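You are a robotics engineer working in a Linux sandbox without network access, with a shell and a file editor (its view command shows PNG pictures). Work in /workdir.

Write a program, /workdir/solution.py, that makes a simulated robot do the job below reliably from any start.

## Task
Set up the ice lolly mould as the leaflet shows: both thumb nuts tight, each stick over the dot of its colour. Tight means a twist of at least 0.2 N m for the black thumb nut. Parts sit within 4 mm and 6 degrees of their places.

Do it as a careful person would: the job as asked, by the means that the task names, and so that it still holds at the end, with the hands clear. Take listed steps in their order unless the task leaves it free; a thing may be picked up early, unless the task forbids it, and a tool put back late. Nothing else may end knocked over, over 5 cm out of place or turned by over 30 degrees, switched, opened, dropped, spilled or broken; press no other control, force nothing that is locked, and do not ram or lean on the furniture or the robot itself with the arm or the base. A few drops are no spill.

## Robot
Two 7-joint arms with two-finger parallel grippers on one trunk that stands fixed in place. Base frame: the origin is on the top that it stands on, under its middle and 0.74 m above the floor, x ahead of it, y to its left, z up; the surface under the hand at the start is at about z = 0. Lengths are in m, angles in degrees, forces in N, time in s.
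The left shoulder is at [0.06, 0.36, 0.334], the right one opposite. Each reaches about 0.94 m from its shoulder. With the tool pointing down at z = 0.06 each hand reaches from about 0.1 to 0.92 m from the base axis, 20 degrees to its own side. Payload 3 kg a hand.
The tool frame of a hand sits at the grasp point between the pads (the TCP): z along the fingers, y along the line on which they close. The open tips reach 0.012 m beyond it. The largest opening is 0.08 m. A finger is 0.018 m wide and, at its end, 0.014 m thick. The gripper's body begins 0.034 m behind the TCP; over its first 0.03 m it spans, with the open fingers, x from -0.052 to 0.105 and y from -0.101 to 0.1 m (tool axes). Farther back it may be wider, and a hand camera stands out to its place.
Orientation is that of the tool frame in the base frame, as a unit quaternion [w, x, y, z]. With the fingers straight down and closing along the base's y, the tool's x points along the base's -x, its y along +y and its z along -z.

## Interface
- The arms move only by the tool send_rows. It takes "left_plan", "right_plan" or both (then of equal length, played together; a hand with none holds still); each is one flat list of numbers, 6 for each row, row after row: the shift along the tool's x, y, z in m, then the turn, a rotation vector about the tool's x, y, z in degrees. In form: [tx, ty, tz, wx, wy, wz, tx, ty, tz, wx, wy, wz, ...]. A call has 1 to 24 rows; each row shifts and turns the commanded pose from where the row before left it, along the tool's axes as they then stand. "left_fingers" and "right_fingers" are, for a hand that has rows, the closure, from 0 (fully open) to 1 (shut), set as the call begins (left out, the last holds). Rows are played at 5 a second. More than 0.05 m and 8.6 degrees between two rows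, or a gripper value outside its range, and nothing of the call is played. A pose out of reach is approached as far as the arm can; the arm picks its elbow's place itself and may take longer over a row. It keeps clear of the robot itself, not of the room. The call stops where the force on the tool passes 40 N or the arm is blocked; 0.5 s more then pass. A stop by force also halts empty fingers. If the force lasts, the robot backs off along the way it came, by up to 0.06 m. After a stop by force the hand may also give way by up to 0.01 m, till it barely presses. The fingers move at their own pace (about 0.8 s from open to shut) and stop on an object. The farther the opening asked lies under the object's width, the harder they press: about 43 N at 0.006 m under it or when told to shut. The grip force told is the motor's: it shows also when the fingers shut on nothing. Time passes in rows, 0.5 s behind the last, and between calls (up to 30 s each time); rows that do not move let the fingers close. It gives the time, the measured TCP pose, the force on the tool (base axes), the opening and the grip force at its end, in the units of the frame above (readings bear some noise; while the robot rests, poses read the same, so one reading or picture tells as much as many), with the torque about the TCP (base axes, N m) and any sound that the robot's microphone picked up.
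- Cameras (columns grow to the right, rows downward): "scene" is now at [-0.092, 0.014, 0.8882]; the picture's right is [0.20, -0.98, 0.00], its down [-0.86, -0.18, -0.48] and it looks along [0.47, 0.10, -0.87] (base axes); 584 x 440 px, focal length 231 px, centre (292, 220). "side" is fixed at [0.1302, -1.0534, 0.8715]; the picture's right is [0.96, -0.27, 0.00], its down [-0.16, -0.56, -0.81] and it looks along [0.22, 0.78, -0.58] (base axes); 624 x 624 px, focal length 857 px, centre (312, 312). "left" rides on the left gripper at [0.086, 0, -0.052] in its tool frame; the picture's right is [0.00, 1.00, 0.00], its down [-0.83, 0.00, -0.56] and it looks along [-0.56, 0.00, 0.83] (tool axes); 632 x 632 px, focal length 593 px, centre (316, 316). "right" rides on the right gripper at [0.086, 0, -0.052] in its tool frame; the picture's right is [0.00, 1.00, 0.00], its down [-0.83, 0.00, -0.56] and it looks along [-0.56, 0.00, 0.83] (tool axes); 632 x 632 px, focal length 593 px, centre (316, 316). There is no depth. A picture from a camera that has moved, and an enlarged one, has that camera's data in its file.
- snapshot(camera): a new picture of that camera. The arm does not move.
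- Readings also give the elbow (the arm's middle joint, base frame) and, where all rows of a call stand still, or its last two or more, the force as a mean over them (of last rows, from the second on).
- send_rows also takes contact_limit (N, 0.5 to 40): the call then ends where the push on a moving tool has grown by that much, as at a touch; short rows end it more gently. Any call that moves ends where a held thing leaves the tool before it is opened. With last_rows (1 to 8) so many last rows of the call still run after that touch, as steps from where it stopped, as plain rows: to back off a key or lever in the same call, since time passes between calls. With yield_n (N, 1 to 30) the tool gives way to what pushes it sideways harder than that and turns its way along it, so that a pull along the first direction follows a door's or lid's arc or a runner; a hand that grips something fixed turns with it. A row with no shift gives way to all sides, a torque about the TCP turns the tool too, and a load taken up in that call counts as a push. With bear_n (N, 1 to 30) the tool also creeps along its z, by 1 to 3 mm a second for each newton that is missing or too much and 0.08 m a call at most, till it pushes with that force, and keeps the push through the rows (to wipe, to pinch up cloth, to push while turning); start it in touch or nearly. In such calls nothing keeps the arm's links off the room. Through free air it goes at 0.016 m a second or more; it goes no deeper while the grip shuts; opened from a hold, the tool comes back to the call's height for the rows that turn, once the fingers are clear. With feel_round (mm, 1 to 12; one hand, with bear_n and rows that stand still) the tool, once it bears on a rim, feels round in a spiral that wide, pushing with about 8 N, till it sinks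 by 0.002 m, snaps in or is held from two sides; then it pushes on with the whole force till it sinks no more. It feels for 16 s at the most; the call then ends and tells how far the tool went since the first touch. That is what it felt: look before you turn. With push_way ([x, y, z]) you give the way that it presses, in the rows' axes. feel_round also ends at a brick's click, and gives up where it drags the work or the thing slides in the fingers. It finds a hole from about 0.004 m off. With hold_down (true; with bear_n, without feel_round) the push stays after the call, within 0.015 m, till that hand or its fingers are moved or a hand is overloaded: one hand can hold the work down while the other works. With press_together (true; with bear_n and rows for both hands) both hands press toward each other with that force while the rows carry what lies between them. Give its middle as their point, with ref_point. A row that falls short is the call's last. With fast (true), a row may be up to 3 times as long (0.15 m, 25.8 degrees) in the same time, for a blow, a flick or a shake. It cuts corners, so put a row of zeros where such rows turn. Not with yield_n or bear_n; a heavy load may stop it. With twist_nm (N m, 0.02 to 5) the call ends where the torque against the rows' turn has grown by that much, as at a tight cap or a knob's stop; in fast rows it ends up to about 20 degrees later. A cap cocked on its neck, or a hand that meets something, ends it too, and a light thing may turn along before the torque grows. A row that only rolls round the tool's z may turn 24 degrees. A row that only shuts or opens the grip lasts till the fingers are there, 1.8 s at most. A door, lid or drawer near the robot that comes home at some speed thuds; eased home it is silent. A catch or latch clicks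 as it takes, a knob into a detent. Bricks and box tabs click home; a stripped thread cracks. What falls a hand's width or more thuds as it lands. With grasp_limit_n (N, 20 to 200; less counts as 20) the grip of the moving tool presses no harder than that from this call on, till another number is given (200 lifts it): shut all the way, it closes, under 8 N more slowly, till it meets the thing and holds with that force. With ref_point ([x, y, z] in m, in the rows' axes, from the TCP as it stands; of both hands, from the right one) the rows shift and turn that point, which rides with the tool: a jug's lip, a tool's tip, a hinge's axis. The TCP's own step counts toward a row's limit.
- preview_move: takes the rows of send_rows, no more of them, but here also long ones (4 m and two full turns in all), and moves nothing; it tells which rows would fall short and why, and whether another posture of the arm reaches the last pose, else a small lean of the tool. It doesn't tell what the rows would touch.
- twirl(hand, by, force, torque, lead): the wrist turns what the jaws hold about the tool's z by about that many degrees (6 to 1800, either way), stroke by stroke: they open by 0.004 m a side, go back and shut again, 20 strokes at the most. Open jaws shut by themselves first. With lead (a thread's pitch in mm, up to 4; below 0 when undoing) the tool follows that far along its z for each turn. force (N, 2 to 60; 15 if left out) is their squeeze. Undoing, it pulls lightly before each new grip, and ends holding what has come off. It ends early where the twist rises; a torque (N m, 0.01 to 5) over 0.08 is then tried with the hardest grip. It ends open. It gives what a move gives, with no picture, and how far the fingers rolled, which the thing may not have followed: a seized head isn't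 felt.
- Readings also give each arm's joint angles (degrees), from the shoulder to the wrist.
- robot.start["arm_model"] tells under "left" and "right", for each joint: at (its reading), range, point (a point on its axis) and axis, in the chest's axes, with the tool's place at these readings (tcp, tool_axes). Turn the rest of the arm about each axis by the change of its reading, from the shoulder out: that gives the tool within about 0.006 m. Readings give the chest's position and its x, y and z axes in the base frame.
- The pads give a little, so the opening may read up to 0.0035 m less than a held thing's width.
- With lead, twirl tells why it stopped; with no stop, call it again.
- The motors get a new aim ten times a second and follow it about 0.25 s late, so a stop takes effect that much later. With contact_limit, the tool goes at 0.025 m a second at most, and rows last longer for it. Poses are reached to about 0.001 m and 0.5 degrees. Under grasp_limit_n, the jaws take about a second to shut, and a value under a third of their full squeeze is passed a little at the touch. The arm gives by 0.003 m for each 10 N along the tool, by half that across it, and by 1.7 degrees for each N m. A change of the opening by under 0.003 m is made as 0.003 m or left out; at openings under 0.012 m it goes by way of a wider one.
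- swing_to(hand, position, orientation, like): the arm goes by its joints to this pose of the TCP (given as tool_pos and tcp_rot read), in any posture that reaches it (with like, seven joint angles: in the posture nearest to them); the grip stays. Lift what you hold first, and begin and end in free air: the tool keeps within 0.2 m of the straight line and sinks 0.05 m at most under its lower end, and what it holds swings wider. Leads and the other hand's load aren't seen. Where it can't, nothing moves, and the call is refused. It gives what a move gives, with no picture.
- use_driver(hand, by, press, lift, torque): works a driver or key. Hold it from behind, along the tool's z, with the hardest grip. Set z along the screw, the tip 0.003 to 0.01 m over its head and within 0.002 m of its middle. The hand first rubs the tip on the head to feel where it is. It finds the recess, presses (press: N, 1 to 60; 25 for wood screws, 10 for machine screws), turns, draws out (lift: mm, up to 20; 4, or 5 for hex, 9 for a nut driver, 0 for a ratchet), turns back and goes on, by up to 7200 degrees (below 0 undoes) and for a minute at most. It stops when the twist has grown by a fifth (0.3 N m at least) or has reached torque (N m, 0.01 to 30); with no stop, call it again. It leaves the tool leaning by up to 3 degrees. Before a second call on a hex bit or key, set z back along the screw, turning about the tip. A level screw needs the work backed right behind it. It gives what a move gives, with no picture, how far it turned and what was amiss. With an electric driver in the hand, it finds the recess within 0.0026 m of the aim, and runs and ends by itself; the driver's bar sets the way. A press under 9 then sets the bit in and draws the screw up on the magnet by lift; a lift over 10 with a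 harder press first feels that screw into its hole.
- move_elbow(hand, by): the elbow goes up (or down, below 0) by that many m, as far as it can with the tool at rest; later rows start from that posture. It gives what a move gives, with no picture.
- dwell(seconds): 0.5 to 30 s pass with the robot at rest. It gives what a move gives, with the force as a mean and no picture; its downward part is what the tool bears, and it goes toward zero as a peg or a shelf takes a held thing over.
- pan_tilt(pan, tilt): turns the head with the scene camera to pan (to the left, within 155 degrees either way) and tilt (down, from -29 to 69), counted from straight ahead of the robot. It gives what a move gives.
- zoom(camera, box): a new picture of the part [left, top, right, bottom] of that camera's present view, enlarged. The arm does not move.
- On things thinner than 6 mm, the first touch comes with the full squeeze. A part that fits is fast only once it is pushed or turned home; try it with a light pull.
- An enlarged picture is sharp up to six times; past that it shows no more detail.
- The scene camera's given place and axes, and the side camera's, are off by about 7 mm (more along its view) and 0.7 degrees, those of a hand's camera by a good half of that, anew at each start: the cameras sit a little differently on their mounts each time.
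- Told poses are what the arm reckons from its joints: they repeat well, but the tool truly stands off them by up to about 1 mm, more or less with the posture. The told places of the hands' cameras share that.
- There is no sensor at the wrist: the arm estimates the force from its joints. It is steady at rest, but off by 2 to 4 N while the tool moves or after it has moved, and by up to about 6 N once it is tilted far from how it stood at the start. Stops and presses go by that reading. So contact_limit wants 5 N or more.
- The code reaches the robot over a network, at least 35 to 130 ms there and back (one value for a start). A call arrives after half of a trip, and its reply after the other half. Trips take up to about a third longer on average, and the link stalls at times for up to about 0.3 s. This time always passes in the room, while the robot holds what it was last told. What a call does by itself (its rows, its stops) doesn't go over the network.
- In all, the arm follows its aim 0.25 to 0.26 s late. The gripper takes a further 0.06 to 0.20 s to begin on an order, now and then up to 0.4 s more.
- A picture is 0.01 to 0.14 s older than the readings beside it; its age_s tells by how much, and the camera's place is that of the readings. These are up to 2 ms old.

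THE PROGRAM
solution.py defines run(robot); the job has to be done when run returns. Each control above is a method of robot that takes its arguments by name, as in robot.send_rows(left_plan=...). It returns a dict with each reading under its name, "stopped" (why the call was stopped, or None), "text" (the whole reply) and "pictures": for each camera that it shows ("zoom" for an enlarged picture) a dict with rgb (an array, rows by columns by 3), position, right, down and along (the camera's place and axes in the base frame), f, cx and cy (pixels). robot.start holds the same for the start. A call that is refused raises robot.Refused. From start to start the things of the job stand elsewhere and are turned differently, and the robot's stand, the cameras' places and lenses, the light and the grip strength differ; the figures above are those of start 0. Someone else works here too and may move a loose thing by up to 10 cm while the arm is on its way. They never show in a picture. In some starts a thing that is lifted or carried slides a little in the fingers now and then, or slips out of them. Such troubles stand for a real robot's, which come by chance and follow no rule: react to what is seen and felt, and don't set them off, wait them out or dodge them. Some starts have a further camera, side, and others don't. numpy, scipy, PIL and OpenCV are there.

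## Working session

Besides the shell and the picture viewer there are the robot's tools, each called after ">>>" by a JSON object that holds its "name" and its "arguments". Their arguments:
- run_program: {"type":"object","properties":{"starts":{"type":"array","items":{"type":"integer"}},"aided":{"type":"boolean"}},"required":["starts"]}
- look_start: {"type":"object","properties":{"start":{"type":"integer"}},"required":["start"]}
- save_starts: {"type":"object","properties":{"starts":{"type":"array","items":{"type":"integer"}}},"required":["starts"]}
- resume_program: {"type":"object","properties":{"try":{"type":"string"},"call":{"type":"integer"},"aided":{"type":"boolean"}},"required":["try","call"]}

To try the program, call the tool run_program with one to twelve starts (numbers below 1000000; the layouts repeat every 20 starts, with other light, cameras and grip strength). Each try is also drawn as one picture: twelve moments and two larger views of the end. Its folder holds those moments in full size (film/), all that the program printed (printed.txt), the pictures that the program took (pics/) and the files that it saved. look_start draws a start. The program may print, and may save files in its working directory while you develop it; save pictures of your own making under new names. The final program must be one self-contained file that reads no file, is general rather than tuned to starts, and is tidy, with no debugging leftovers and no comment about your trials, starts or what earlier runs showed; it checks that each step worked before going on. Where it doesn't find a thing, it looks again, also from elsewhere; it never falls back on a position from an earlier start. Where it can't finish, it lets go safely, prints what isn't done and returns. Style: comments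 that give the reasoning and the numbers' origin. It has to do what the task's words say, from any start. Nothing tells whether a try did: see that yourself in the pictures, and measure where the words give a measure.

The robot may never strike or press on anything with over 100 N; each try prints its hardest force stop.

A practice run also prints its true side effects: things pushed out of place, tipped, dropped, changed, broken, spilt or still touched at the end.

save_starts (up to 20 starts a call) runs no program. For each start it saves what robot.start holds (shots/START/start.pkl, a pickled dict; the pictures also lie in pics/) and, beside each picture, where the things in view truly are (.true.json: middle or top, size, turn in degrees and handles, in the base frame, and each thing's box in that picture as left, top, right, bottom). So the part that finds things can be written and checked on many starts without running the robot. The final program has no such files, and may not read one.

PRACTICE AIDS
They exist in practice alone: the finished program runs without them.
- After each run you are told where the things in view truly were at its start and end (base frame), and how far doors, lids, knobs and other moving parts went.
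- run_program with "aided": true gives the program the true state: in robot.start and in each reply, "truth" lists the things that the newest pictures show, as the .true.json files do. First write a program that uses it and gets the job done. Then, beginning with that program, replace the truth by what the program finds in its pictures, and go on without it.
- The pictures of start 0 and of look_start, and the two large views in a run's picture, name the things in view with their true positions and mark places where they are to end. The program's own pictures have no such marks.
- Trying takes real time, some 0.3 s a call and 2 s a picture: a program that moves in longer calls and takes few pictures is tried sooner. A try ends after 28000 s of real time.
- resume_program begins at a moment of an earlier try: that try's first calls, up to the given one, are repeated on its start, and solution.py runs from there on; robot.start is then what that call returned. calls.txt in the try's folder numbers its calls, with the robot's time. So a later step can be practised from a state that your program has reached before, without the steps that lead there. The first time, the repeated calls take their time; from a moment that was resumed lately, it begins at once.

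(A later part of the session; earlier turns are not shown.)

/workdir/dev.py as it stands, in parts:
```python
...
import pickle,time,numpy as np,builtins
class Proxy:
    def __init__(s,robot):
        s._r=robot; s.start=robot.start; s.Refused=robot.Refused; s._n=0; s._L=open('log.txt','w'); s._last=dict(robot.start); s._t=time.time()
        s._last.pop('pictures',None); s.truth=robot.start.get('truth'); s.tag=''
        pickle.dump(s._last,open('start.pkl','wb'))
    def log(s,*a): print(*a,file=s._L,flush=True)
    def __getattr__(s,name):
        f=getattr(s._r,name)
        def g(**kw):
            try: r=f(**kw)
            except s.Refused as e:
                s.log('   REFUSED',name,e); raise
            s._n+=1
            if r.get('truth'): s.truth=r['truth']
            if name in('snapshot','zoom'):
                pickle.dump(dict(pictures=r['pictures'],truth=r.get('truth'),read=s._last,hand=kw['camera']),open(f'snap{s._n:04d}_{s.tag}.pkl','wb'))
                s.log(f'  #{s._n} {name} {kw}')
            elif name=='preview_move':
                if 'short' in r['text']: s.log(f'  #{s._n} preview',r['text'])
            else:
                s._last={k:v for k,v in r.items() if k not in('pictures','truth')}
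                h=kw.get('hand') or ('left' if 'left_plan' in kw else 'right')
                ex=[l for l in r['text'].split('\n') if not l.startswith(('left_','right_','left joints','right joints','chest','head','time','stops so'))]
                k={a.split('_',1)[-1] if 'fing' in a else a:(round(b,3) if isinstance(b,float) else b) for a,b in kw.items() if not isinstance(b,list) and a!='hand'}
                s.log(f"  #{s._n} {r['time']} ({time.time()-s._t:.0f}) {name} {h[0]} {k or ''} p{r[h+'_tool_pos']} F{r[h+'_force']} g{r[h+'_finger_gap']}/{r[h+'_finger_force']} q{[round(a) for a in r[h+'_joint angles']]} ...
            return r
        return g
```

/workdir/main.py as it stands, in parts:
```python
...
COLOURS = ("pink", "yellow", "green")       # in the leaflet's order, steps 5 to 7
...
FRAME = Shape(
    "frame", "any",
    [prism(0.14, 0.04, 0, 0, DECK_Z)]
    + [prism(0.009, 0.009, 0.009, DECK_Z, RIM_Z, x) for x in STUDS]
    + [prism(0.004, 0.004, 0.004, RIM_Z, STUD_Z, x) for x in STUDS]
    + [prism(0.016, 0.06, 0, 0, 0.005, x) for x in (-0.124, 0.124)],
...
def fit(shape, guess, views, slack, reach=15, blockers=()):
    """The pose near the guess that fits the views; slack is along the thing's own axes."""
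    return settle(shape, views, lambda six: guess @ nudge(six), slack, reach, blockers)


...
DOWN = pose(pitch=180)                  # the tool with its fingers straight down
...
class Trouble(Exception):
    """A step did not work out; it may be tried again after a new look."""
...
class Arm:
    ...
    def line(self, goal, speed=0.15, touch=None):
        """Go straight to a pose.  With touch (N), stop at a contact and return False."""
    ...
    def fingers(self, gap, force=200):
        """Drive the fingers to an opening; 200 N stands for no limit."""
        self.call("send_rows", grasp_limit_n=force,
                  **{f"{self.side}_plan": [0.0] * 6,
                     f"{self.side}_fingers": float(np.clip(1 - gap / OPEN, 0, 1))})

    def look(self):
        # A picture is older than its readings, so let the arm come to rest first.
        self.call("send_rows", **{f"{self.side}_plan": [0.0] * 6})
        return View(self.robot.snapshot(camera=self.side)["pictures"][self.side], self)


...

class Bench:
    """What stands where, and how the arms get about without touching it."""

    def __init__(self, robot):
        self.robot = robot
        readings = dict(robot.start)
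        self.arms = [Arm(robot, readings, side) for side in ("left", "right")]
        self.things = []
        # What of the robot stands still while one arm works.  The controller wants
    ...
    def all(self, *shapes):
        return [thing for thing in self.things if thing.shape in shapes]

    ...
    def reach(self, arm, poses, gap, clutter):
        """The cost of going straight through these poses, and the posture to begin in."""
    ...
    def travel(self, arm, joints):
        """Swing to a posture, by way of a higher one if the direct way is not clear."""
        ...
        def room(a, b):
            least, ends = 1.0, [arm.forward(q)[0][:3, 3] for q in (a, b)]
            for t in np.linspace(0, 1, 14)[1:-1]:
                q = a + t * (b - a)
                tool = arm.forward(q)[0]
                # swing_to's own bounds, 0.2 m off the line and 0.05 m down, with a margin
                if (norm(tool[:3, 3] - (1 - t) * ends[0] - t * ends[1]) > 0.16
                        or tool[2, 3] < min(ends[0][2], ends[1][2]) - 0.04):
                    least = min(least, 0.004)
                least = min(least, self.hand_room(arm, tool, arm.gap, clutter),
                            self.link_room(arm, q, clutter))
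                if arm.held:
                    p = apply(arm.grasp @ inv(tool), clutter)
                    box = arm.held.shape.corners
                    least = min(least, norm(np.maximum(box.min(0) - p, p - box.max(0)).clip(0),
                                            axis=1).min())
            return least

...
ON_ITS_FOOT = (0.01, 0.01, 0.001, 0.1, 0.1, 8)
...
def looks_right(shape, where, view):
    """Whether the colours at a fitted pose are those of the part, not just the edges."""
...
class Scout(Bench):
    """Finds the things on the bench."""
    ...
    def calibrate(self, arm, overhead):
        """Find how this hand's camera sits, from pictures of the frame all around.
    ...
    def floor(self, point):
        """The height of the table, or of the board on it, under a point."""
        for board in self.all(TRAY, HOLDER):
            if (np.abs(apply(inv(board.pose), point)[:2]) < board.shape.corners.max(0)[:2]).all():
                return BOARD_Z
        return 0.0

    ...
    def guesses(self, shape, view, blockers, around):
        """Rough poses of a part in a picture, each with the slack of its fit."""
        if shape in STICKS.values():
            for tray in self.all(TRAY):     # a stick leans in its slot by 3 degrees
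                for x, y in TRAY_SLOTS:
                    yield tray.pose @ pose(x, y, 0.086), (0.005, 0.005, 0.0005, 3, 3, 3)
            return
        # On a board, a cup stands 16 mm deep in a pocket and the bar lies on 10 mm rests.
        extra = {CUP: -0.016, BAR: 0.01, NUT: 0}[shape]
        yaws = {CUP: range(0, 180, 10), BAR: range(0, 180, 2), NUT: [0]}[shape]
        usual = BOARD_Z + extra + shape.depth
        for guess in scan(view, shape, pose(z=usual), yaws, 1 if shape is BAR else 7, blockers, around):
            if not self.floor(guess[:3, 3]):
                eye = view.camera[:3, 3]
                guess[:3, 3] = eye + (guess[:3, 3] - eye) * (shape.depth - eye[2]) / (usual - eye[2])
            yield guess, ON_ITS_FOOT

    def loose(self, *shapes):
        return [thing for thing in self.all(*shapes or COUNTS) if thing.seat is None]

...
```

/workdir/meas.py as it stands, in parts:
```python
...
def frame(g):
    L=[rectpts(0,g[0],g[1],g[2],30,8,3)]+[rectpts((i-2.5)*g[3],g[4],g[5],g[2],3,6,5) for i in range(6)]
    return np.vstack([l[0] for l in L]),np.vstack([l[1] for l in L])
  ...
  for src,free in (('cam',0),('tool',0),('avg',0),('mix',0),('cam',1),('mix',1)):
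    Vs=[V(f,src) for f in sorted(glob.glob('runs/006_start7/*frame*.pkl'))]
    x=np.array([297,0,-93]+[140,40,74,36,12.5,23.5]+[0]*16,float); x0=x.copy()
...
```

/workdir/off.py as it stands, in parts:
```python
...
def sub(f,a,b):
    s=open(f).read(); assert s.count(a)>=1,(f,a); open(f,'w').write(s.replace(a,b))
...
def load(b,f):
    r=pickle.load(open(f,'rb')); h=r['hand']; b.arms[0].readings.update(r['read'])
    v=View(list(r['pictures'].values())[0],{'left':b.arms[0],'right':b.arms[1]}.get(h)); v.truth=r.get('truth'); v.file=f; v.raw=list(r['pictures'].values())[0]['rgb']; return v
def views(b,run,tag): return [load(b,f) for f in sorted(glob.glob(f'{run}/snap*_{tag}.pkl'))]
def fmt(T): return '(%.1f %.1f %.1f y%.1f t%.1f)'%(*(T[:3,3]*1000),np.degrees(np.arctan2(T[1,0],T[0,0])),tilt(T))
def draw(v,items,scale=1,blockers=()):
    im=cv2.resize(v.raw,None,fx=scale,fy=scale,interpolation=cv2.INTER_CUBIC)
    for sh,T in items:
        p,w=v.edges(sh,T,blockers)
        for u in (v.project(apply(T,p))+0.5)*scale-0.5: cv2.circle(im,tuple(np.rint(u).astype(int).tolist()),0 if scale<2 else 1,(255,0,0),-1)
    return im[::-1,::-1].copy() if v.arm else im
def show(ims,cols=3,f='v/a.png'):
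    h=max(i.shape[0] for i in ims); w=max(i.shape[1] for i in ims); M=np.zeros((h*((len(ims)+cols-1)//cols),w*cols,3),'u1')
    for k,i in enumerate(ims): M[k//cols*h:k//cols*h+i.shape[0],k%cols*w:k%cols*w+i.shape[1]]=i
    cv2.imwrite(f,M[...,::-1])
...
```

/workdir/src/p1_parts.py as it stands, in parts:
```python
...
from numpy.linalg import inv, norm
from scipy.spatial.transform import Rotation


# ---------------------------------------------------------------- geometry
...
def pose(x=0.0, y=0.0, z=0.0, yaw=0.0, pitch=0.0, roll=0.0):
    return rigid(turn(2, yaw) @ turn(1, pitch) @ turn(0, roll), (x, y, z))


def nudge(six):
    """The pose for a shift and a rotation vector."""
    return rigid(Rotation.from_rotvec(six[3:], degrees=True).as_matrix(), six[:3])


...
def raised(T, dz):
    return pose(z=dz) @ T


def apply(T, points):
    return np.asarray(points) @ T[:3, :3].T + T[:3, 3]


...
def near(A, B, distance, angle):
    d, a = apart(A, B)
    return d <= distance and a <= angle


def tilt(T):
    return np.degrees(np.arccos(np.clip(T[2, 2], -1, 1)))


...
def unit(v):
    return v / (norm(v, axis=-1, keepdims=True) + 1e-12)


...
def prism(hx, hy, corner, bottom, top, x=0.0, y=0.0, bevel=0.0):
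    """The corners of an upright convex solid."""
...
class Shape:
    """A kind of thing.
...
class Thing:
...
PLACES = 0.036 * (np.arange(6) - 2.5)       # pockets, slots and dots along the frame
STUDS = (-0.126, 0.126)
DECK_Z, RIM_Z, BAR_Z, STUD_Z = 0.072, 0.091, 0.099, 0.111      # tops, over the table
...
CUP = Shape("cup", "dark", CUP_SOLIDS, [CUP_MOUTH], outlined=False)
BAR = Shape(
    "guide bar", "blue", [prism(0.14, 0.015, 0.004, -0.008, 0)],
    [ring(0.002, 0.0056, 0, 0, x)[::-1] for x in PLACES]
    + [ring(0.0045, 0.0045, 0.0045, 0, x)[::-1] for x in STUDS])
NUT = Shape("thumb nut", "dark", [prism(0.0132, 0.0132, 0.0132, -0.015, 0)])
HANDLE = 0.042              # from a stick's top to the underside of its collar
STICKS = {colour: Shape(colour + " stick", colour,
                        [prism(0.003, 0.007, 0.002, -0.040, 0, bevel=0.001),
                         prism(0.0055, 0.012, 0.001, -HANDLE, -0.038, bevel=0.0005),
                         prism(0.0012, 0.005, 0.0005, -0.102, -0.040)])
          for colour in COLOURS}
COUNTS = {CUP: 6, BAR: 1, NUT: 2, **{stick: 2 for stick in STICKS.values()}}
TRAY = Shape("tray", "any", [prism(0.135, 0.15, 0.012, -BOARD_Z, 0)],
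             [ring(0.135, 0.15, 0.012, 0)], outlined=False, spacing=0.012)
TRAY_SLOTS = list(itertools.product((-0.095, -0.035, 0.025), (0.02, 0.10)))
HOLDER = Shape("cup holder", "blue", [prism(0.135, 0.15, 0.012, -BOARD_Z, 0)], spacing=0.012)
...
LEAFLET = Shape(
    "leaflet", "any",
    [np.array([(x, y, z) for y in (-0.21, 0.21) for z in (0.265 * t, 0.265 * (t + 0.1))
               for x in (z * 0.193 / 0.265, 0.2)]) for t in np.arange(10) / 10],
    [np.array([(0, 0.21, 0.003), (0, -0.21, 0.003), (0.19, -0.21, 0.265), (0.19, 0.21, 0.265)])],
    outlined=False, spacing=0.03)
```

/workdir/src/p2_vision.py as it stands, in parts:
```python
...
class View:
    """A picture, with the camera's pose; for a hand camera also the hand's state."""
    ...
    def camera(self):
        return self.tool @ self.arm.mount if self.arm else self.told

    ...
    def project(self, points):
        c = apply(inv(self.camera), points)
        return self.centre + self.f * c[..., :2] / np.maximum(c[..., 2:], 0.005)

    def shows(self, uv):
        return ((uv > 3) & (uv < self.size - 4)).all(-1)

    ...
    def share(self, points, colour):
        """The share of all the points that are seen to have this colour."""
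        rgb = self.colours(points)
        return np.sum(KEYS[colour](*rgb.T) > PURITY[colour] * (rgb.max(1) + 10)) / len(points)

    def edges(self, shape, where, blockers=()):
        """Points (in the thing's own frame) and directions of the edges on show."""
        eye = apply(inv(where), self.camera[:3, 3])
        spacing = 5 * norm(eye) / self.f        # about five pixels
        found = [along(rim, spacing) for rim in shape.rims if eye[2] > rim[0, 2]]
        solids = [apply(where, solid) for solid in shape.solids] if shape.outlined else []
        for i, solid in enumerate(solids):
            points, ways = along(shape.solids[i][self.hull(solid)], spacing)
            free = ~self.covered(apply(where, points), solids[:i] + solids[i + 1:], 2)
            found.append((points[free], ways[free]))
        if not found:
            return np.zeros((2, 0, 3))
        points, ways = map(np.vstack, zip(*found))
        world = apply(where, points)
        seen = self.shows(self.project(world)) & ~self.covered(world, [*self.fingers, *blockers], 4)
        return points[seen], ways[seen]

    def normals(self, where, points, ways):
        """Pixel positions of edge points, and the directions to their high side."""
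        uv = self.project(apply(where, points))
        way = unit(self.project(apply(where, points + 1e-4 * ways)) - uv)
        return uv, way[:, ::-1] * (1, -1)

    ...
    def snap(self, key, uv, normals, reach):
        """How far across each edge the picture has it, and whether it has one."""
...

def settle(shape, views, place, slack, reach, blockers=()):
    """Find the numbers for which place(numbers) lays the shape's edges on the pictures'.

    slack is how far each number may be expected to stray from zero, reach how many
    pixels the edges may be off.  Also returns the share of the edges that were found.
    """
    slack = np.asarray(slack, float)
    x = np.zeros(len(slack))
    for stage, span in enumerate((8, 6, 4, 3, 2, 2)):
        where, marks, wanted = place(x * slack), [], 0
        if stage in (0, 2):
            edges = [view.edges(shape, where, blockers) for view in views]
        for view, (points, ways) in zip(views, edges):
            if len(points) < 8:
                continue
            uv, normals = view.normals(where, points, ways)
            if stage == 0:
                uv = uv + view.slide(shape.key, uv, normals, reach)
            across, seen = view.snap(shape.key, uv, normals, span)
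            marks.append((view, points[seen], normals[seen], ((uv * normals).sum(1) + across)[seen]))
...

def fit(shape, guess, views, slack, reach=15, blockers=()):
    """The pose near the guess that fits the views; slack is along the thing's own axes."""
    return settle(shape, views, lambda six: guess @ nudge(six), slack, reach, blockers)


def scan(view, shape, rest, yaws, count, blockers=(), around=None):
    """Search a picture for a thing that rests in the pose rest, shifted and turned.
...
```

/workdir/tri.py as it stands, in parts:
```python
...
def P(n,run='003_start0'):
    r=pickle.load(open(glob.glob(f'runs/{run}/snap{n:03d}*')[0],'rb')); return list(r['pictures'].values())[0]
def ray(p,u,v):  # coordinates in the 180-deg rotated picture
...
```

View /workdir/v/a.png

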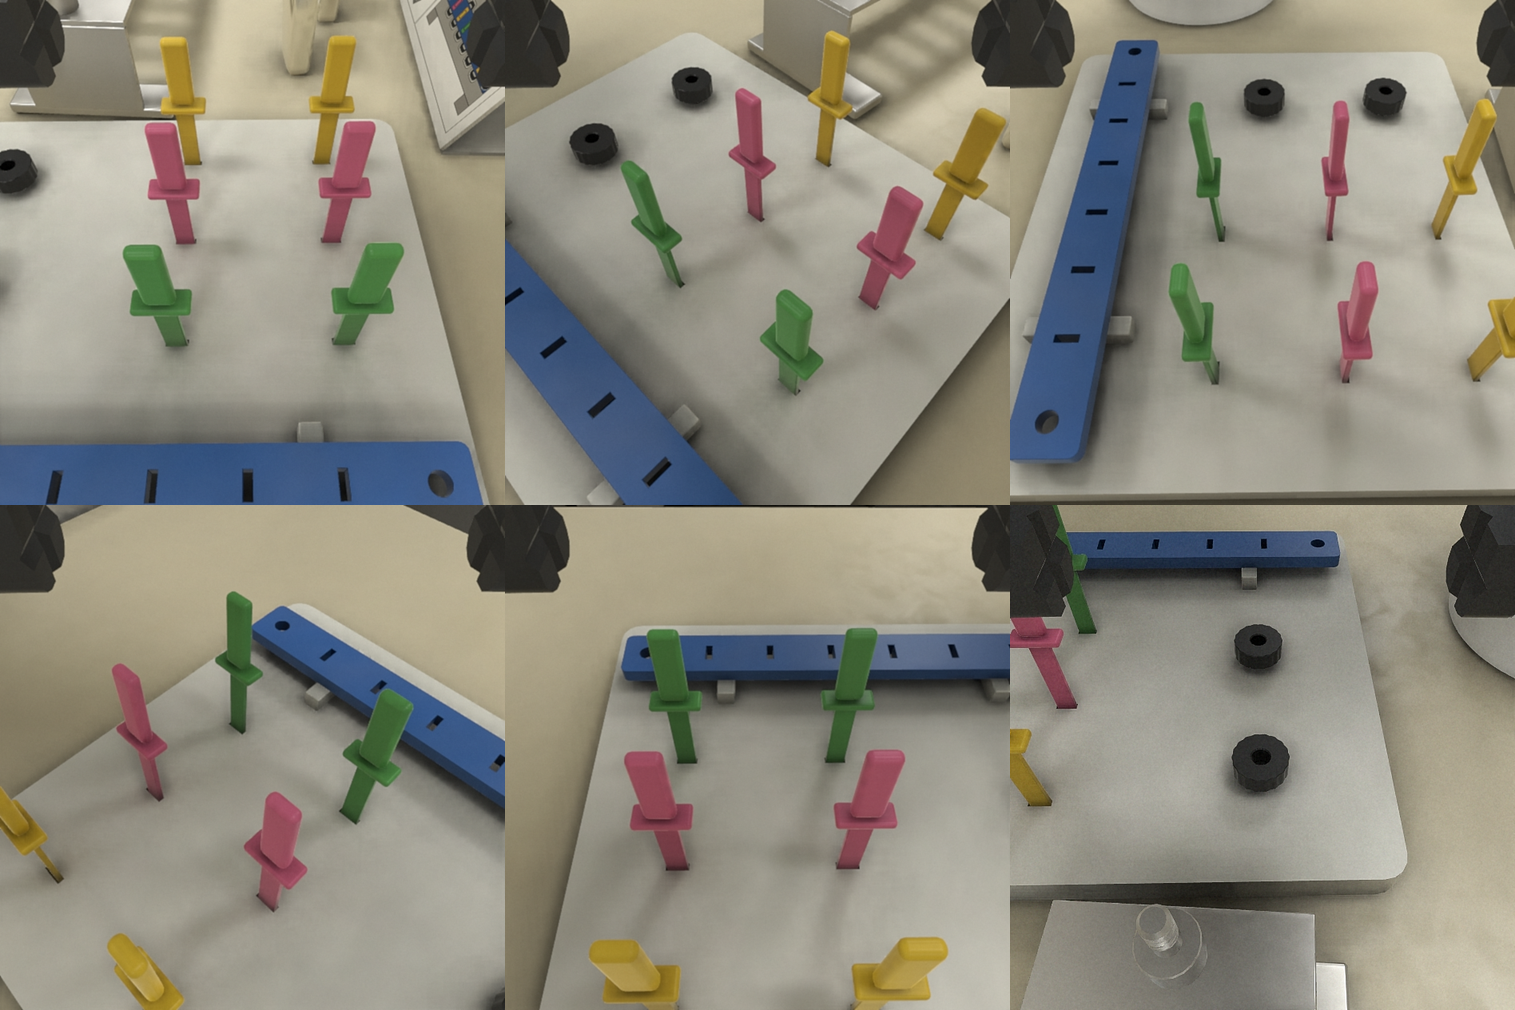

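```bash
cd /workdir && export OMP_NUM_THREADS=1 && cat > t3.py <<'E'
from off import *
run='runs/006_start7'
class R: Refused=Exception; start=pickle.load(open('shots/7/start.pkl','rb'))
b=Scout(R)
def ld(n):
    f=glob.glob(f'{run}/snap{n:03d}*')[0]; r=pickle.load(open(f,'rb')); h=list(r['pictures'])[0]
    b.arms[0].readings.update(r['read']); v=View(r['pictures'][h],b.arms[h=='right']); v.raw=r['pictures'][h]['rgb']; v.truth=r.get('truth'); return v
b.frame=Thing(FRAME,pose(.297,0,0,-93.3)); b.things=[b.frame]
for a,ns,o in ((b.arms[0],[5,6,7,8],[2,3,4,9,10]),(b.arms[1],[25,26,27,28],[22,23,24,29,30])):
    L=[ld(n) for n in ns]; b.view_of=lambda *x:L.pop(0); b.calibrate(a,[ld(n) for n in o]); print(fmt(b.frame.pose))
V=[ld(n) for n in range(37,42)]
import json
T=[t for t in json.load(open('shots/7/pics/000_scene.true.json'))['things'] if t['name']=='lolly stick']
def mk(d,col):
    hx,hy,hc,hb,cx,cy,ct,cb,bx,by=d/1000
    return Shape('s',col,[prism(hx,hy,min(hc,hx),-0.04,0,bevel=hb),prism(cx,cy,0.0012,-cb,-ct,bevel=0.0006),prism(bx,by,0.0005,-0.085,-0.04)])
d=np.array([3,7,2,1,5.5,12,38,42,1.2,5.])
S=[]
for t in T:
    g=pose(*t['centre'][:2],0.106,t['yaw'])
    col=max(COLOURS,key=lambda c:V[0].share(apply(g,[(0,0,-.02),(0,0,-.03)]),c))
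    for _ in range(2): g,s=fit(mk(d,col),g,V,(.005,.005,.002,3,3,3))
    print(col,fmt(g),s); S.append([col,g])
def res(d,marks=None):
    out=[]
    for e in S:
        sh=mk(d,e[0])
        for v in V:
            w,_=fit(sh,e[1],[v],(.0003,.0003,.0003,.2,.2,.2),4)
            p,ws=v.edges(sh,w)
            if len(p)<20: continue
            uv,n=v.normals(w,p,ws); a,seen=v.snap(e[0],uv,n,3)
            dist=norm(apply(w,p)-v.camera[:3,3],axis=1)
            e3=apply(inv(w),v.camera[:3,3])
            nn=unit(np.cross(ws,p-e3))
            out+= [(*pp*1000,*n3,aa*dd/v.f*1000) for pp,n3,aa,dd,ss in zip(p,nn,a,dist,seen) if ss]
    return np.array(out)
for it in range(4):
    r=res(d); z=r[:,2]; nx,ny,nz=np.abs(r[:,3:6]).T; a=-r[:,6]
    m=lambda k: np.median(a[k]) if k.sum()>3 else 0
    H=(z<-4)&(z>-34); B=(z<-48)&(z>-80); C=(z<=-d[6]+.01)&(z>=-d[7]-.01)&((np.abs(r[:,0])>4.2)|(np.abs(r[:,1])>9))
    top=z>-(d[6]+d[7])/2
    up=[m(H&(nx>.95)),m(H&(ny>.95)),-2*m(H&(nx>.5)&(ny>.5)),-m((z>-2)&(nz>.3)),m(C&(nx>.95)),m(C&(ny>.95)),-m(C&top&(nz>.4)),m(C&~top&(nz>.4)),m(B&(nx>.97)),m(B&(ny>.95))]
    d+=up; print(d,np.std(a))
    for e in S: e[1]=fit(mk(d,e[0]),e[1],V,(.002,.002,.0003,1,1,1),4)[0]
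print([fmt(e[1]) for e in S])
ims=[draw(v,[(mk(d,c),g) for c,g in S],2) for v in V[1:3]]
show([i[200:1000,250:1050] for i in ims],2)
E
python3 t3.py
```

```text
(296.7 -0.0 0.0 y-93.1 t0.0)
(296.8 0.1 0.0 y-93.7 t0.0)
pink (369.6 -269.9 102.1 y-91.1 t2.6) 0.691437802907916
yellow (451.0 -209.2 102.2 y-91.0 t2.7) 0.7369614512471655
green (370.1 -330.2 102.0 y-90.0 t2.8) 0.6479099678456591
pink (451.4 -269.8 102.2 y-91.9 t3.1) 0.6923076923076923
green (451.9 -329.7 102.1 y-88.2 t3.0) 0.5566343042071198
yellow (369.2 -209.5 102.2 y-91.8 t2.3) 0.6929824561403509
[ 2.849  6.907  2.215  1.132  5.317 11.896 37.991 41.257  1.231  4.771] 0.33214323354460046
[ 2.774  6.564  2.893  1.225  5.326 11.864 37.964 41.112  1.251  4.769] 0.29179348466282284
[ 2.936  6.489  2.636  1.212  5.313 11.771 37.986 41.059  1.228  4.749] 0.15286863094260256
[ 2.925  6.413  2.609  1.239  5.325 11.786 37.93  41.015  1.229  4.755] 0.14193922473042
['(370.5 -270.0 102.4 y-89.9 t2.6)', '(450.0 -209.2 102.4 y-89.5 t2.6)', '(370.9 -330.2 102.4 y-89.7 t2.7)', '(450.6 -269.5 102.4 y-89.4 t2.7)', '(450.9 -329.7 102.4 y-89.6 t2.9)', '(370.1 -209.9 102.4 y-89.2 t2.6)']
```

View /workdir/v/a.png

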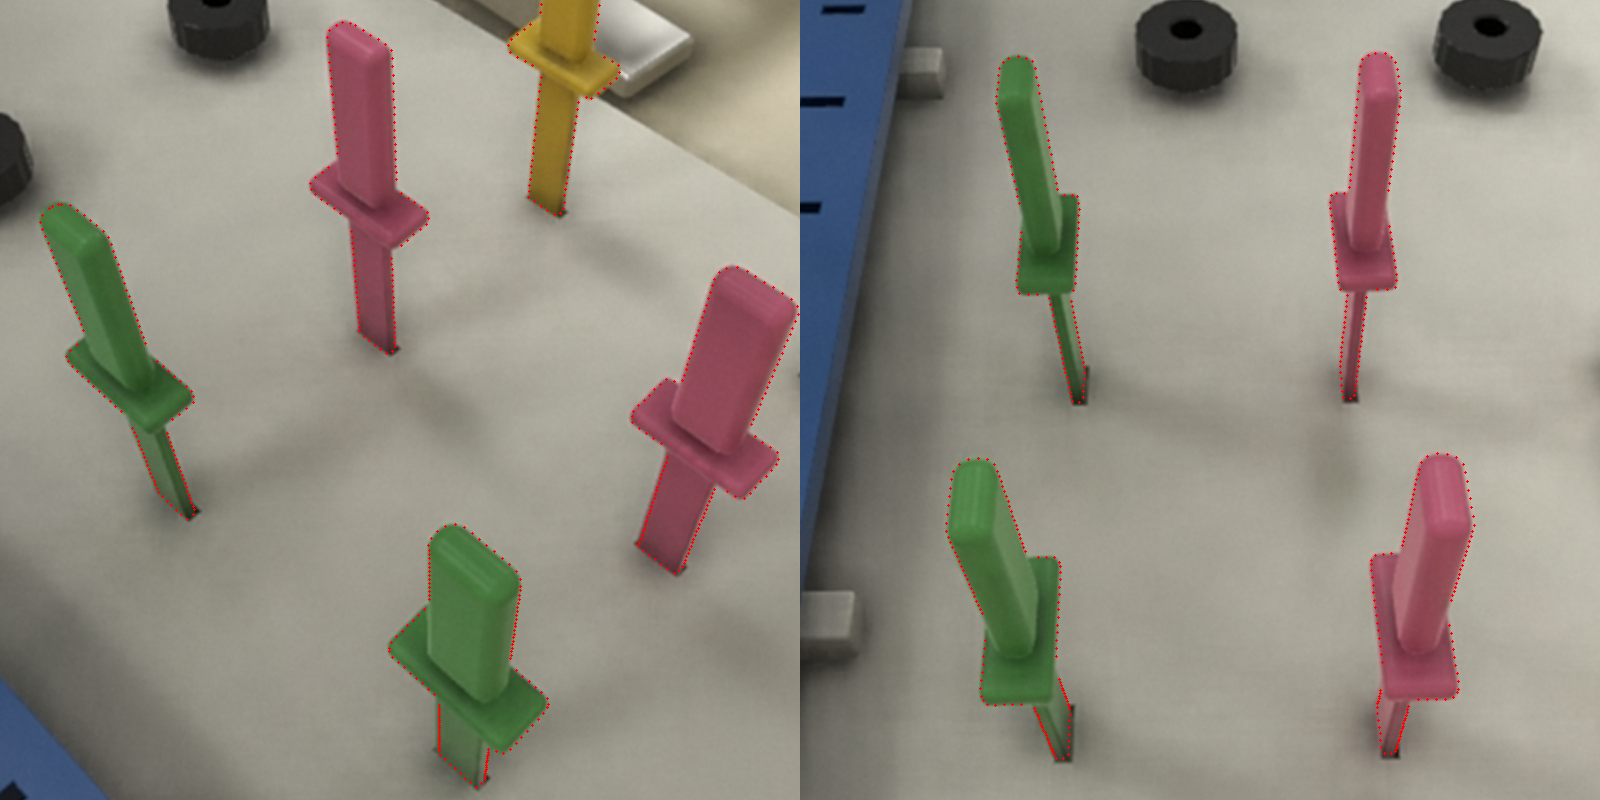

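```bash
cd /workdir && export OMP_NUM_THREADS=1 && cat > build.sh <<'E'
#!/bin/bash
# main.py keeps the #DEV lines; final.py has none
cd /workdir; cat src/p*.py > main.py; python3 -m py_compile main.py; grep -v '#DEV' main.py > final.py; python3 -m py_compile final.py
E
python3 - <<'E'
from off import sub
sub('src/p1_parts.py','''HANDLE = 0.042 ''','''HANDLE = 0.041 ''')
sub('src/p1_parts.py','''[prism(0.003, 0.007, 0.002, -0.040, 0, bevel=0.001),
                         prism(0.0055, 0.012, 0.001, -HANDLE, -0.038, bevel=0.0005),
                         prism(0.0012, 0.005, 0.0005, -0.102, -0.040)])''','''[prism(0.00295, 0.00645, 0.0026, -0.040, 0, bevel=0.0012),
                         prism(0.00533, 0.0118, 0.0012, -HANDLE, -0.038, bevel=0.0006),
                         prism(0.0012, 0.00475, 0.0005, -0.0985, -0.040)])''')
sub('src/p1_parts.py','''from scipy.spatial.transform import Rotation
''','''from scipy.spatial.transform import Rotation
from dev import log, fmt  #DEV
''')
sub('src/p2_vision.py','''def edges(self, shape, where, blockers=()):
        """Points (in the thing's own frame) and directions of the edges on show."""''','''def edges(self, shape, where, blockers=(), floor=-1):
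        """Points (in the thing's own frame) and directions of the edges on show."""''')
sub('src/p2_vision.py','''        return points[seen], ways[seen]
''','''        seen &= world[:, 2] > floor
        return points[seen], ways[seen]
''')
sub('src/p2_vision.py','def settle(shape, views, place, slack, reach, blockers=()):','def settle(shape, views, place, slack, reach, blockers=(), floor=-1):')
sub('src/p2_vision.py','view.edges(shape, where, blockers) for','view.edges(shape, where, blockers, floor) for')
sub('src/p2_vision.py','reach=15, blockers=()):','reach=15, blockers=(), floor=-1):')
sub('src/p2_vision.py','slack, reach, blockers)\n\n\ndef scan','slack, reach, blockers, floor)\n\n\ndef scan')
sub('src/p5_find.py','pose(x, y, 0.086), (0.005','pose(x, y, 0.0824), (0.005')
sub('src/p4_plan.py','''                    p = apply(arm.grasp @ inv(tool), clutter)
                    box = arm.held.shape.corners
                    least = min(least, norm(np.maximum(box.min(0) - p, p - box.max(0)).clip(0),
                                            axis=1).min())
''','''                    least = min(least, load_room(arm.held.shape, tool @ inv(arm.grasp), clutter))
''')
sub('src/p4_plan.py','''class Bench:''','''def load_room(shape, where, clutter):
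    """The least distance of the box around a part from the clutter."""
    p = apply(inv(where), clutter)
    low, high = shape.corners.min(0), shape.corners.max(0)
    return norm(np.maximum(low - p, p - high).clip(0), axis=1).min(initial=1)


class Bench:''')
sub('dev.py','class Proxy:','''_L=None
def log(*a):
    if _L: print(*a,file=_L,flush=True)
def fmt(T): return '(%.1f %.1f %.1f y%.1f t%.1f)'%(*(T[:3,3]*1000),np.degrees(np.arctan2(T[1,0],T[0,0])),np.degrees(np.arccos(np.clip(T[2,2],-1,1))))
class Proxy:''')
sub('dev.py',"s._t=time.time()\n","s._t=time.time()\n        global _L; _L=s._L\n")
E
cat > src/p6_handle.py <<'E'
# ---------------------------------------------------------------- handling parts

CARRY_Z = 0.15      # a carried part's foot clears the tallest thing, a seated stick
SPREAD = 0.016      # the fingers' opening beyond a part's width as they come down on it
RELEASE = 0.009     # and as they let go, which fits between two seated sticks


class Grip:
    """A way to hold a part.  The hand may lean, but only about the line of its pads."""

    def __init__(self, point, yaw, pitch, width, cost=0.0):
        self.tool = pose(*point, yaw) @ DOWN @ pose(pitch=pitch)        # in the part's frame
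        self.width, self.cost = width, cost + abs(pitch) / 15


# Close to its own foot an arm reaches the table only with the hand leaning.
LEANS = (0, 15, -15, 30, -30, 45, -45)
GRIPS = {
    # By the band over the flange.  Only the narrow ends are free between seated cups.
    CUP: [Grip((0, 0, -0.001), yaw, pitch, width, cost) for pitch in LEANS
          for yaw, width, cost in ((0, 0.045, 0), (180, 0.045, 0), (90, 0.023, 0.5), (270, 0.023, 0.5))],
    # The tips end level with the underside, which comes to lie on the cups' rims.
    # At the bar's middle the palm would meet the sticks in the tray.
    BAR: [Grip((x, 0, 0.0045 + 0.003 * bool(pitch)), yaw, pitch, 0.03, abs(x) / 0.06)
          for x in (0, 0.03, -0.03, 0.06, -0.06) for yaw in (0, 180) for pitch in LEANS[:5]],
    NUT: [Grip((0, 0, -0.001 + 0.003 * bool(pitch)), yaw, pitch, 0.026)
          for yaw in range(0, 360, 30) for pitch in LEANS],
    **dict.fromkeys(STICKS.values(), [Grip((0, 0, -0.014), yaw, pitch, 0.006)
                                      for yaw in (90, 270) for pitch in LEANS])}


class Way:
    """How an arm gets down to a part's pose with a grip, and up again the same way."""

    def __init__(self, cost, arm, grip, where, top, joints):
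        self.cost, self.arm, self.grip, self.where = cost, arm, grip, where
        self.top, self.joints = top, joints     # the tool and the posture at its upper end


def cheapest(ways):
    return sorted(filter(None, ways), key=lambda way: way.cost)


class Handler(Scout):
    """Takes parts up and sets them down."""

    def way(self, arm, grip, thing, where, spread, clutter, deep=0.03):
        """The way to a pose whose lowest stretch, deep, is plumb; None if there is none."""
        tool = where @ grip.tool
        if tool[2, 2] > -0.3:
            return None
        rise = max(CARRY_Z - apply(where, thing.shape.corners)[:, 2].min(), deep + 0.03)
        low = raised(tool, deep)
        # Backing off along the fingers keeps the part in the camera's view.
        tops = [low @ pose(z=(rise - deep) / tool[2, 2]), raised(tool, rise)]
        for extra, top in enumerate(tops[:1] if near(*tops, 0.01, 1) else tops):
            between = [(1 - t) * top + t * low for t in np.linspace(0, 1, 4)]
            if min(load_room(thing.shape, T @ inv(grip.tool), clutter) for T in between) < 0.004:
                continue
            cost, joints = self.reach(arm, [*between, raised(tool, 0.015), tool],
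                                      grip.width + spread, clutter)
            if joints is not None:
                return Way(cost + grip.cost + extra, arm, grip, where, top, joints)
        return None

    def pickups(self, thing):
        clutter = self.clutter(but=[thing])
        return cheapest(self.way(arm, grip, thing, thing.pose, SPREAD, clutter)
                        for arm in self.arms for grip in GRIPS[thing.shape])

    def see(self, thing, view):
        """Correct a loose part's pose from a close picture; False if it isn't there."""
        shape = thing.shape
        slack = (0.004, 0.004, 0.0005, 2, 3, 4) if shape in STICKS.values() else ON_ITS_FOOT
        where, score = fit(shape, thing.pose, [view], slack, 25, floor=self.floor(thing.pose[:3, 3]))
        log('see', shape.name, fmt(thing.pose), fmt(where), round(score, 2), looks_right(shape, where, view))  #DEV
        if score < 0.55 or not looks_right(shape, where, view):
            return False
        thing.pose = where
        return True

    def pick_up(self, thing, way):
        arm, grip, name = way.arm, way.grip, thing.shape.name
        arm.fingers(grip.width + SPREAD)
        self.travel(arm, way.joints)
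        # A last look from just above it, since it may be moved at any time.
        for height in (0.035, 0):
            view = arm.look()
            shown = view.shows(view.project(apply(thing.pose, grip.tool[:3, 3])))
            if (shown or not height) and not self.see(thing, view):
                raise Trouble(f"the {name} is no longer where it was")
            if not arm.line(raised(thing.pose @ grip.tool, height), 0.12 if height else 0.025,
                            touch=None if height else 8):
                raise Trouble(f"the fingers met something on the way to the {name}")
        arm.fingers(0)
        if abs(arm.gap - grip.width + 0.001) > 0.003:
            arm.fingers(grip.width + SPREAD)
            raise Trouble(f"the fingers did not close squarely on the {name}")
        arm.held, arm.grasp, arm.width = thing, inv(thing.pose) @ arm.tool, grip.width
        arm.line(raised(arm.aim, 0.03), 0.05)
        arm.line(way.top)

    def see_held(self, arm, view):
        """Measure how the part sits in the fingers; they fix all but a slide between them."""
        shape = arm.held.shape
        if shape is CUP:
            return
        grasp = arm.grasp
        where, score = settle(shape, [view], lambda six: view.tool @ nudge(six) @ inv(grasp),
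                              (0.003, 0.001, 0.001, 1, 3, 1), 25)
        log('held', shape.name, fmt(grasp), fmt(inv(where) @ view.tool), round(score, 2))  #DEV
        if score > 0.5:
            arm.grasp = inv(where) @ view.tool

    def see_base(self, base, view):
        """Correct the pose of the frame, or of the bar on it, from a close picture."""
        arm = view.arm
        if arm.held:
            arm.held.pose = view.tool @ inv(arm.grasp)
        blockers = self.blockers(but=[self.frame, base, *self.all(CUP)])
        where, score = fit(base.shape, base.pose, [view], (0.002, 0.002, 0.0003, 0.1, 0.1, 1), 12, blockers)
        log('base', base.shape.name, fmt(base.pose), fmt(where), round(score, 2))  #DEV
        if score > 0.3:
            base.pose = where

    def line_up(self, arm, base, seat, height, tolerance):
        """Bring the held part to stand this high over its seat, by eye."""
        for _ in range(5):
            view = arm.look()
            self.see_held(arm, view)
            self.see_base(base, view)
            wanted = raised(base.pose @ seat, height)
            corners = arm.held.shape.corners
            foot = corners[corners[:, 2] < corners[:, 2].min() + 0.001]
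            miss = np.abs(apply(wanted, foot) - apply(arm.held.pose, foot)).max(0)
            log('miss', (miss * 1000).round(2))  #DEV
            if norm(miss[:2]) < tolerance and miss[2] < 0.002:
                return
            # A short step keeps the joints' friction as it is, and so the lag behind the aim.
            lag = inv(view.tool) @ arm.aim if miss.max() < 0.005 else np.eye(4)
            arm.line(wanted @ arm.grasp @ lag, 0.08)

    def let_go(self, arm):
        thing, arm.held = arm.held, None
        thing.pose = arm.tool @ inv(arm.grasp)
        arm.fingers(arm.width + RELEASE)


E
cat > src/p7_job.py <<'E'
# ---------------------------------------------------------------- the job

class Job(Handler):
    def seats(self, shape):
        """For each free seat its index, the part's pose there and how deep it goes in."""
        taken = [thing.seat for thing in self.all(shape)]
        if shape is CUP:
            seats = [(pose(x, 0, RIM_Z), DECK_Z + CUP.depth - RIM_Z) for x in PLACES]
        elif shape is BAR:
            seats = [(pose(0, 0, BAR_Z), STUD_Z - RIM_Z)]
        elif shape is NUT:
            seats = [(pose(x, 0, STUD_Z + NUT.depth - 0.004), 0.004) for x in STUDS]
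        else:
            seats = [(pose(x, 0, BAR_Z + HANDLE), shape.depth - HANDLE) for x in PLACES]
            taken += [i for i, k in enumerate(self.votes.argmax(1)) if COLOURS[k] != shape.key]
        return [(i, *seat) for i, seat in enumerate(seats) if i not in taken]

    def plan(self, shape):
        best = None
        for thing in self.loose(shape):
            clutter = self.clutter(but=[thing])
            for up in self.pickups(thing):
                if best and up.cost + up.grip.cost > best[0] - 0.5:
                    break
                for (i, seat, deep), yaw in itertools.product(self.seats(shape)[:1], range(0, 360, 30 if shape is NUT else 180)):
                    down = self.way(up.arm, up.grip, thing, self.frame.pose @ seat @ pose(yaw=yaw),
                                    RELEASE, clutter, deep + 0.01)
                    if down and (not best or up.cost + down.cost < best[0]):
                        best = up.cost + down.cost, thing, up, down, i, deep
        return best

    def fit_in(self, shape):
        cost, thing, up, down, i, deep = self.plan(shape)
        log('PLAN', shape.name, up.arm.side, round(up.cost, 1), round(down.cost, 1), fmt(up.grip.tool), i)  #DEV
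        arm = up.arm
        self.pick_up(thing, up)
        self.travel(arm, down.joints)
        base = self.all(BAR)[0] if shape in STICKS.values() else self.frame
        seat = inv(self.frame.pose) @ down.where
        if base is not self.frame:
            seat = raised(seat, -BAR_Z)
        self.line_up(arm, base, seat, deep + 0.004, 0.001 if shape is CUP else 0.0005)
        start = arm.aim
        ok = arm.line(raised(start, -0.012), 0.008, touch=6) and arm.line(raised(start, -deep - 0.004), 0.025, touch=6)
        log('lowered', ok, fmt(inv(base.pose @ seat) @ arm.tool @ inv(arm.grasp)))  #DEV
        if shape is NUT:
            return arm, thing, i
        self.let_go(arm)
        thing.seat, thing.pose = i, base.pose @ pose(*seat[:3, 3])
        arm.line(raised(arm.aim, 0.03), 0.05)
        arm.line(down.top)
        arm.look()
E
./build.sh; cat > t4.py <<'E'
# offline: is there a direct plan for each step of each layout?
from off import *
import json
def world(s):
    class R: Refused=Exception; start=pickle.load(open(f'shots/{s}/start.pkl','rb'))
    b=Job(R); T=json.load(open(f'shots/{s}/pics/000_scene.true.json'))['things']
    g=lambda n:[t for t in T if t['name'].endswith(n)]
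    P=lambda t,z:pose(*t['centre'][:2],z,t['yaw'])
    b.frame=Thing(FRAME,P(g('frame')[0],0)); bar=P(g('bar')[0],.038); tray=bar@pose(0,.09,-.018,-90)
    cy=tray[1,3]+0.3
    b.things=[b.frame,Thing(BAR,bar),Thing(TRAY,tray),Thing(LEAFLET,pose(.533,cy,0)),Thing(HOLDER,pose(.345,cy+.33,.02))]
    b.things+=[Thing(CUP,P(t,t['foot_top_z'][1])) for t in g('cup') if t['tilt']<10]+[Thing(NUT,P(t,.035)) for t in g('nut')]
    b.things+=[Thing(STICKS[c],tray@pose(x,y,.0824)) for (x,y),c in zip(TRAY_SLOTS,'yellow yellow pink pink green green'.split())]
    b.votes=np.eye(3)[[0,1,2,0,2,1]]; b.ends=(cy-.65,cy+.65); return b
if __name__=='__main__':
  for s in map(int,sys.argv[1:]):
    b=world(s); t=time.time(); out=[]
    for sh,n in COUNTS.items():
        for _ in range(n):
            p=b.plan(sh)
            if not p:
                out.append('['+sh.name+' NONE]')
                if b.loose(sh): th=b.loose(sh)[0]; i,seat,_=b.seats(sh)[0]; th.seat=i; th.pose=b.frame.pose@seat
                continue
            c,th,up,down,i,deep=p; th.seat=i; th.pose=down.where
            out.append('%s%.0f/%.1f'%(up.arm.side[0],180-tilt(up.grip.tool),c))
        out.append('|')
    print(s,*out,'%.0fs'%(time.time()-t),flush=True)
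E
(python3 t4.py 0 1 2 3 4 5 6 7 8 9 > /tmp/a & python3 t4.py 10 11 12 13 14 15 16 17 18 19 > /tmp/b; wait; cat /tmp/a /tmp/b)
```

```text
0 r0/0.0 r0/0.1 r0/0.0 l0/1.6 r30/4.5 l15/5.0 | l0/2.5 | l30/4.5 l15/2.3 | [pink stick NONE] r0/0.0 | [yellow stick NONE] [yellow stick NONE] | [green stick NONE] [green stick NONE] | 40s
1 l0/0.0 l0/0.0 l15/2.1 l15/3.1 l30/6.3 [cup NONE] | r0/5.2 | r15/4.4 r45/8.8 | [pink stick NONE] r30/4.4 | [yellow stick NONE] [yellow stick NONE] | [green stick NONE] [green stick NONE] | 30s
2 r15/2.0 l15/3.6 l15/2.5 l0/2.5 l15/4.3 r30/4.9 | l0/2.2 | r0/0.3 l0/0.0 | [pink stick NONE] r0/0.0 | [yellow stick NONE] [yellow stick NONE] | [green stick NONE] [green stick NONE] | 41s
3 l0/0.3 r0/0.2 r0/0.0 r0/0.0 l15/2.4 r30/6.0 | l0/2.2 | l0/1.5 l30/4.1 | [pink stick NONE] l0/0.1 | [yellow stick NONE] [yellow stick NONE] | [green stick NONE] [green stick NONE] | 36s
4 l0/0.5 l0/0.2 l0/0.0 r15/3.4 r0/2.4 [cup NONE] | r0/5.6 | l15/2.2 r30/6.9 | [pink stick NONE] r15/2.8 | [yellow stick NONE] [yellow stick NONE] | [green stick NONE] [green stick NONE] | 38s
5 r0/0.0 r0/0.0 r15/3.5 l30/6.9 [cup NONE] [cup NONE] | r0/3.9 | l0/1.9 r15/2.1 | [pink stick NONE] r0/0.0 | [yellow stick NONE] [yellow stick NONE] | [green stick NONE] [green stick NONE] | 44s
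6 r0/0.1 l0/3.4 l0/3.2 l15/3.2 r30/4.5 [cup NONE] | l0/2.8 | r0/0.4 l0/0.0 | [pink stick NONE] r0/0.0 | [yellow stick NONE] [yellow stick NONE] | [green stick NONE] [green stick NONE] | 39s
7 r0/0.2 r0/0.3 l0/0.0 l0/0.1 r0/0.0 l0/0.1 | r0/2.8 | l0/1.4 l15/2.2 | [pink stick NONE] r0/0.1 | [yellow stick NONE] [yellow stick NONE] | [green stick NONE] [green stick NONE] | 37s
8 r0/0.2 r0/0.0 l0/4.0 l15/3.2 l15/2.6 l0/2.4 | l0/3.8 | r0/1.6 l0/0.1 | [pink stick NONE] r0/0.9 | [yellow stick NONE] [yellow stick NONE] | [green stick NONE] [green stick NONE] | 42s
9 r0/0.3 l0/0.1 l0/0.0 l0/0.0 l15/2.1 r30/5.5 | r0/4.1 | l15/2.3 r30/7.3 | [pink stick NONE] r15/2.9 | [yellow stick NONE] [yellow stick NONE] | [green stick NONE] [green stick NONE] | 31s
10 r0/0.0 r0/0.0 r0/0.0 l0/3.3 l0/3.4 l30/10.4 | r0/2.2 | r15/2.0 l0/1.0 | [pink stick NONE] r0/1.1 | [yellow stick NONE] [yellow stick NONE] | [green stick NONE] [green stick NONE] | 49s
11 r0/0.0 l0/0.7 r15/2.6 r15/2.5 l15/2.5 [cup NONE] | r0/2.5 | l15/2.6 [thumb nut NONE] | [pink stick NONE] l15/2.6 | [yellow stick NONE] [yellow stick NONE] | [green stick NONE] [green stick NONE] | 31s
12 r0/0.0 r15/2.1 l15/2.9 l0/2.6 l15/4.5 [cup NONE] | l0/2.5 | r15/2.1 l0/0.0 | [pink stick NONE] r0/0.0 | [yellow stick NONE] [yellow stick NONE] | [green stick NONE] [green stick NONE] | 37s
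13 r0/0.2 r0/0.3 l0/0.7 l15/2.4 r15/3.4 [cup NONE] | r0/3.7 | l0/0.0 l15/2.1 | [pink stick NONE] l0/0.2 | [yellow stick NONE] [yellow stick NONE] | [green stick NONE] [green stick NONE] | 32s
14 r0/0.1 l0/0.0 r0/0.1 r0/0.5 l15/2.5 [cup NONE] | r0/4.6 | l15/2.0 r30/6.8 | [pink stick NONE] r0/0.7 | [yellow stick NONE] [yellow stick NONE] | [green stick NONE] [green stick NONE] | 40s
15 r0/0.0 l0/0.0 l0/0.1 l0/0.9 l15/2.1 r15/5.1 | r0/2.5 | l15/3.5 [thumb nut NONE] | [pink stick NONE] r15/2.4 | [yellow stick NONE] r15/3.5 | [green stick NONE] [green stick NONE] | 29s
16 l0/0.1 l0/0.1 r0/1.5 l15/2.2 r15/3.4 l30/5.2 | r0/2.7 | r15/6.0 [thumb nut NONE] | [pink stick NONE] r15/2.1 | [yellow stick NONE] [yellow stick NONE] | [green stick NONE] [green stick NONE] | 31s
17 r30/5.5 l30/5.1 l30/4.5 l15/2.8 l0/1.7 [cup NONE] | r0/2.1 | r30/4.6 r0/1.3 | [pink stick NONE] r0/0.1 | [yellow stick NONE] [yellow stick NONE] | [green stick NONE] [green stick NONE] | 35s
18 l0/1.8 l0/1.6 l0/0.7 l0/0.5 l0/0.3 [cup NONE] | [guide bar NONE] | l15/3.0 l15/5.3 | [pink stick NONE] l15/2.1 | [yellow stick NONE] [yellow stick NONE] | [green stick NONE] [green stick NONE] | 36s
19 r0/0.0 l15/5.0 l30/6.2 l30/8.6 [cup NONE] [cup NONE] | r0/2.1 | l15/2.1 r30/4.2 | [pink stick NONE] r0/0.0 | [yellow stick NONE] [yellow stick NONE] | [green stick NONE] [green stick NONE] | 45s
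```

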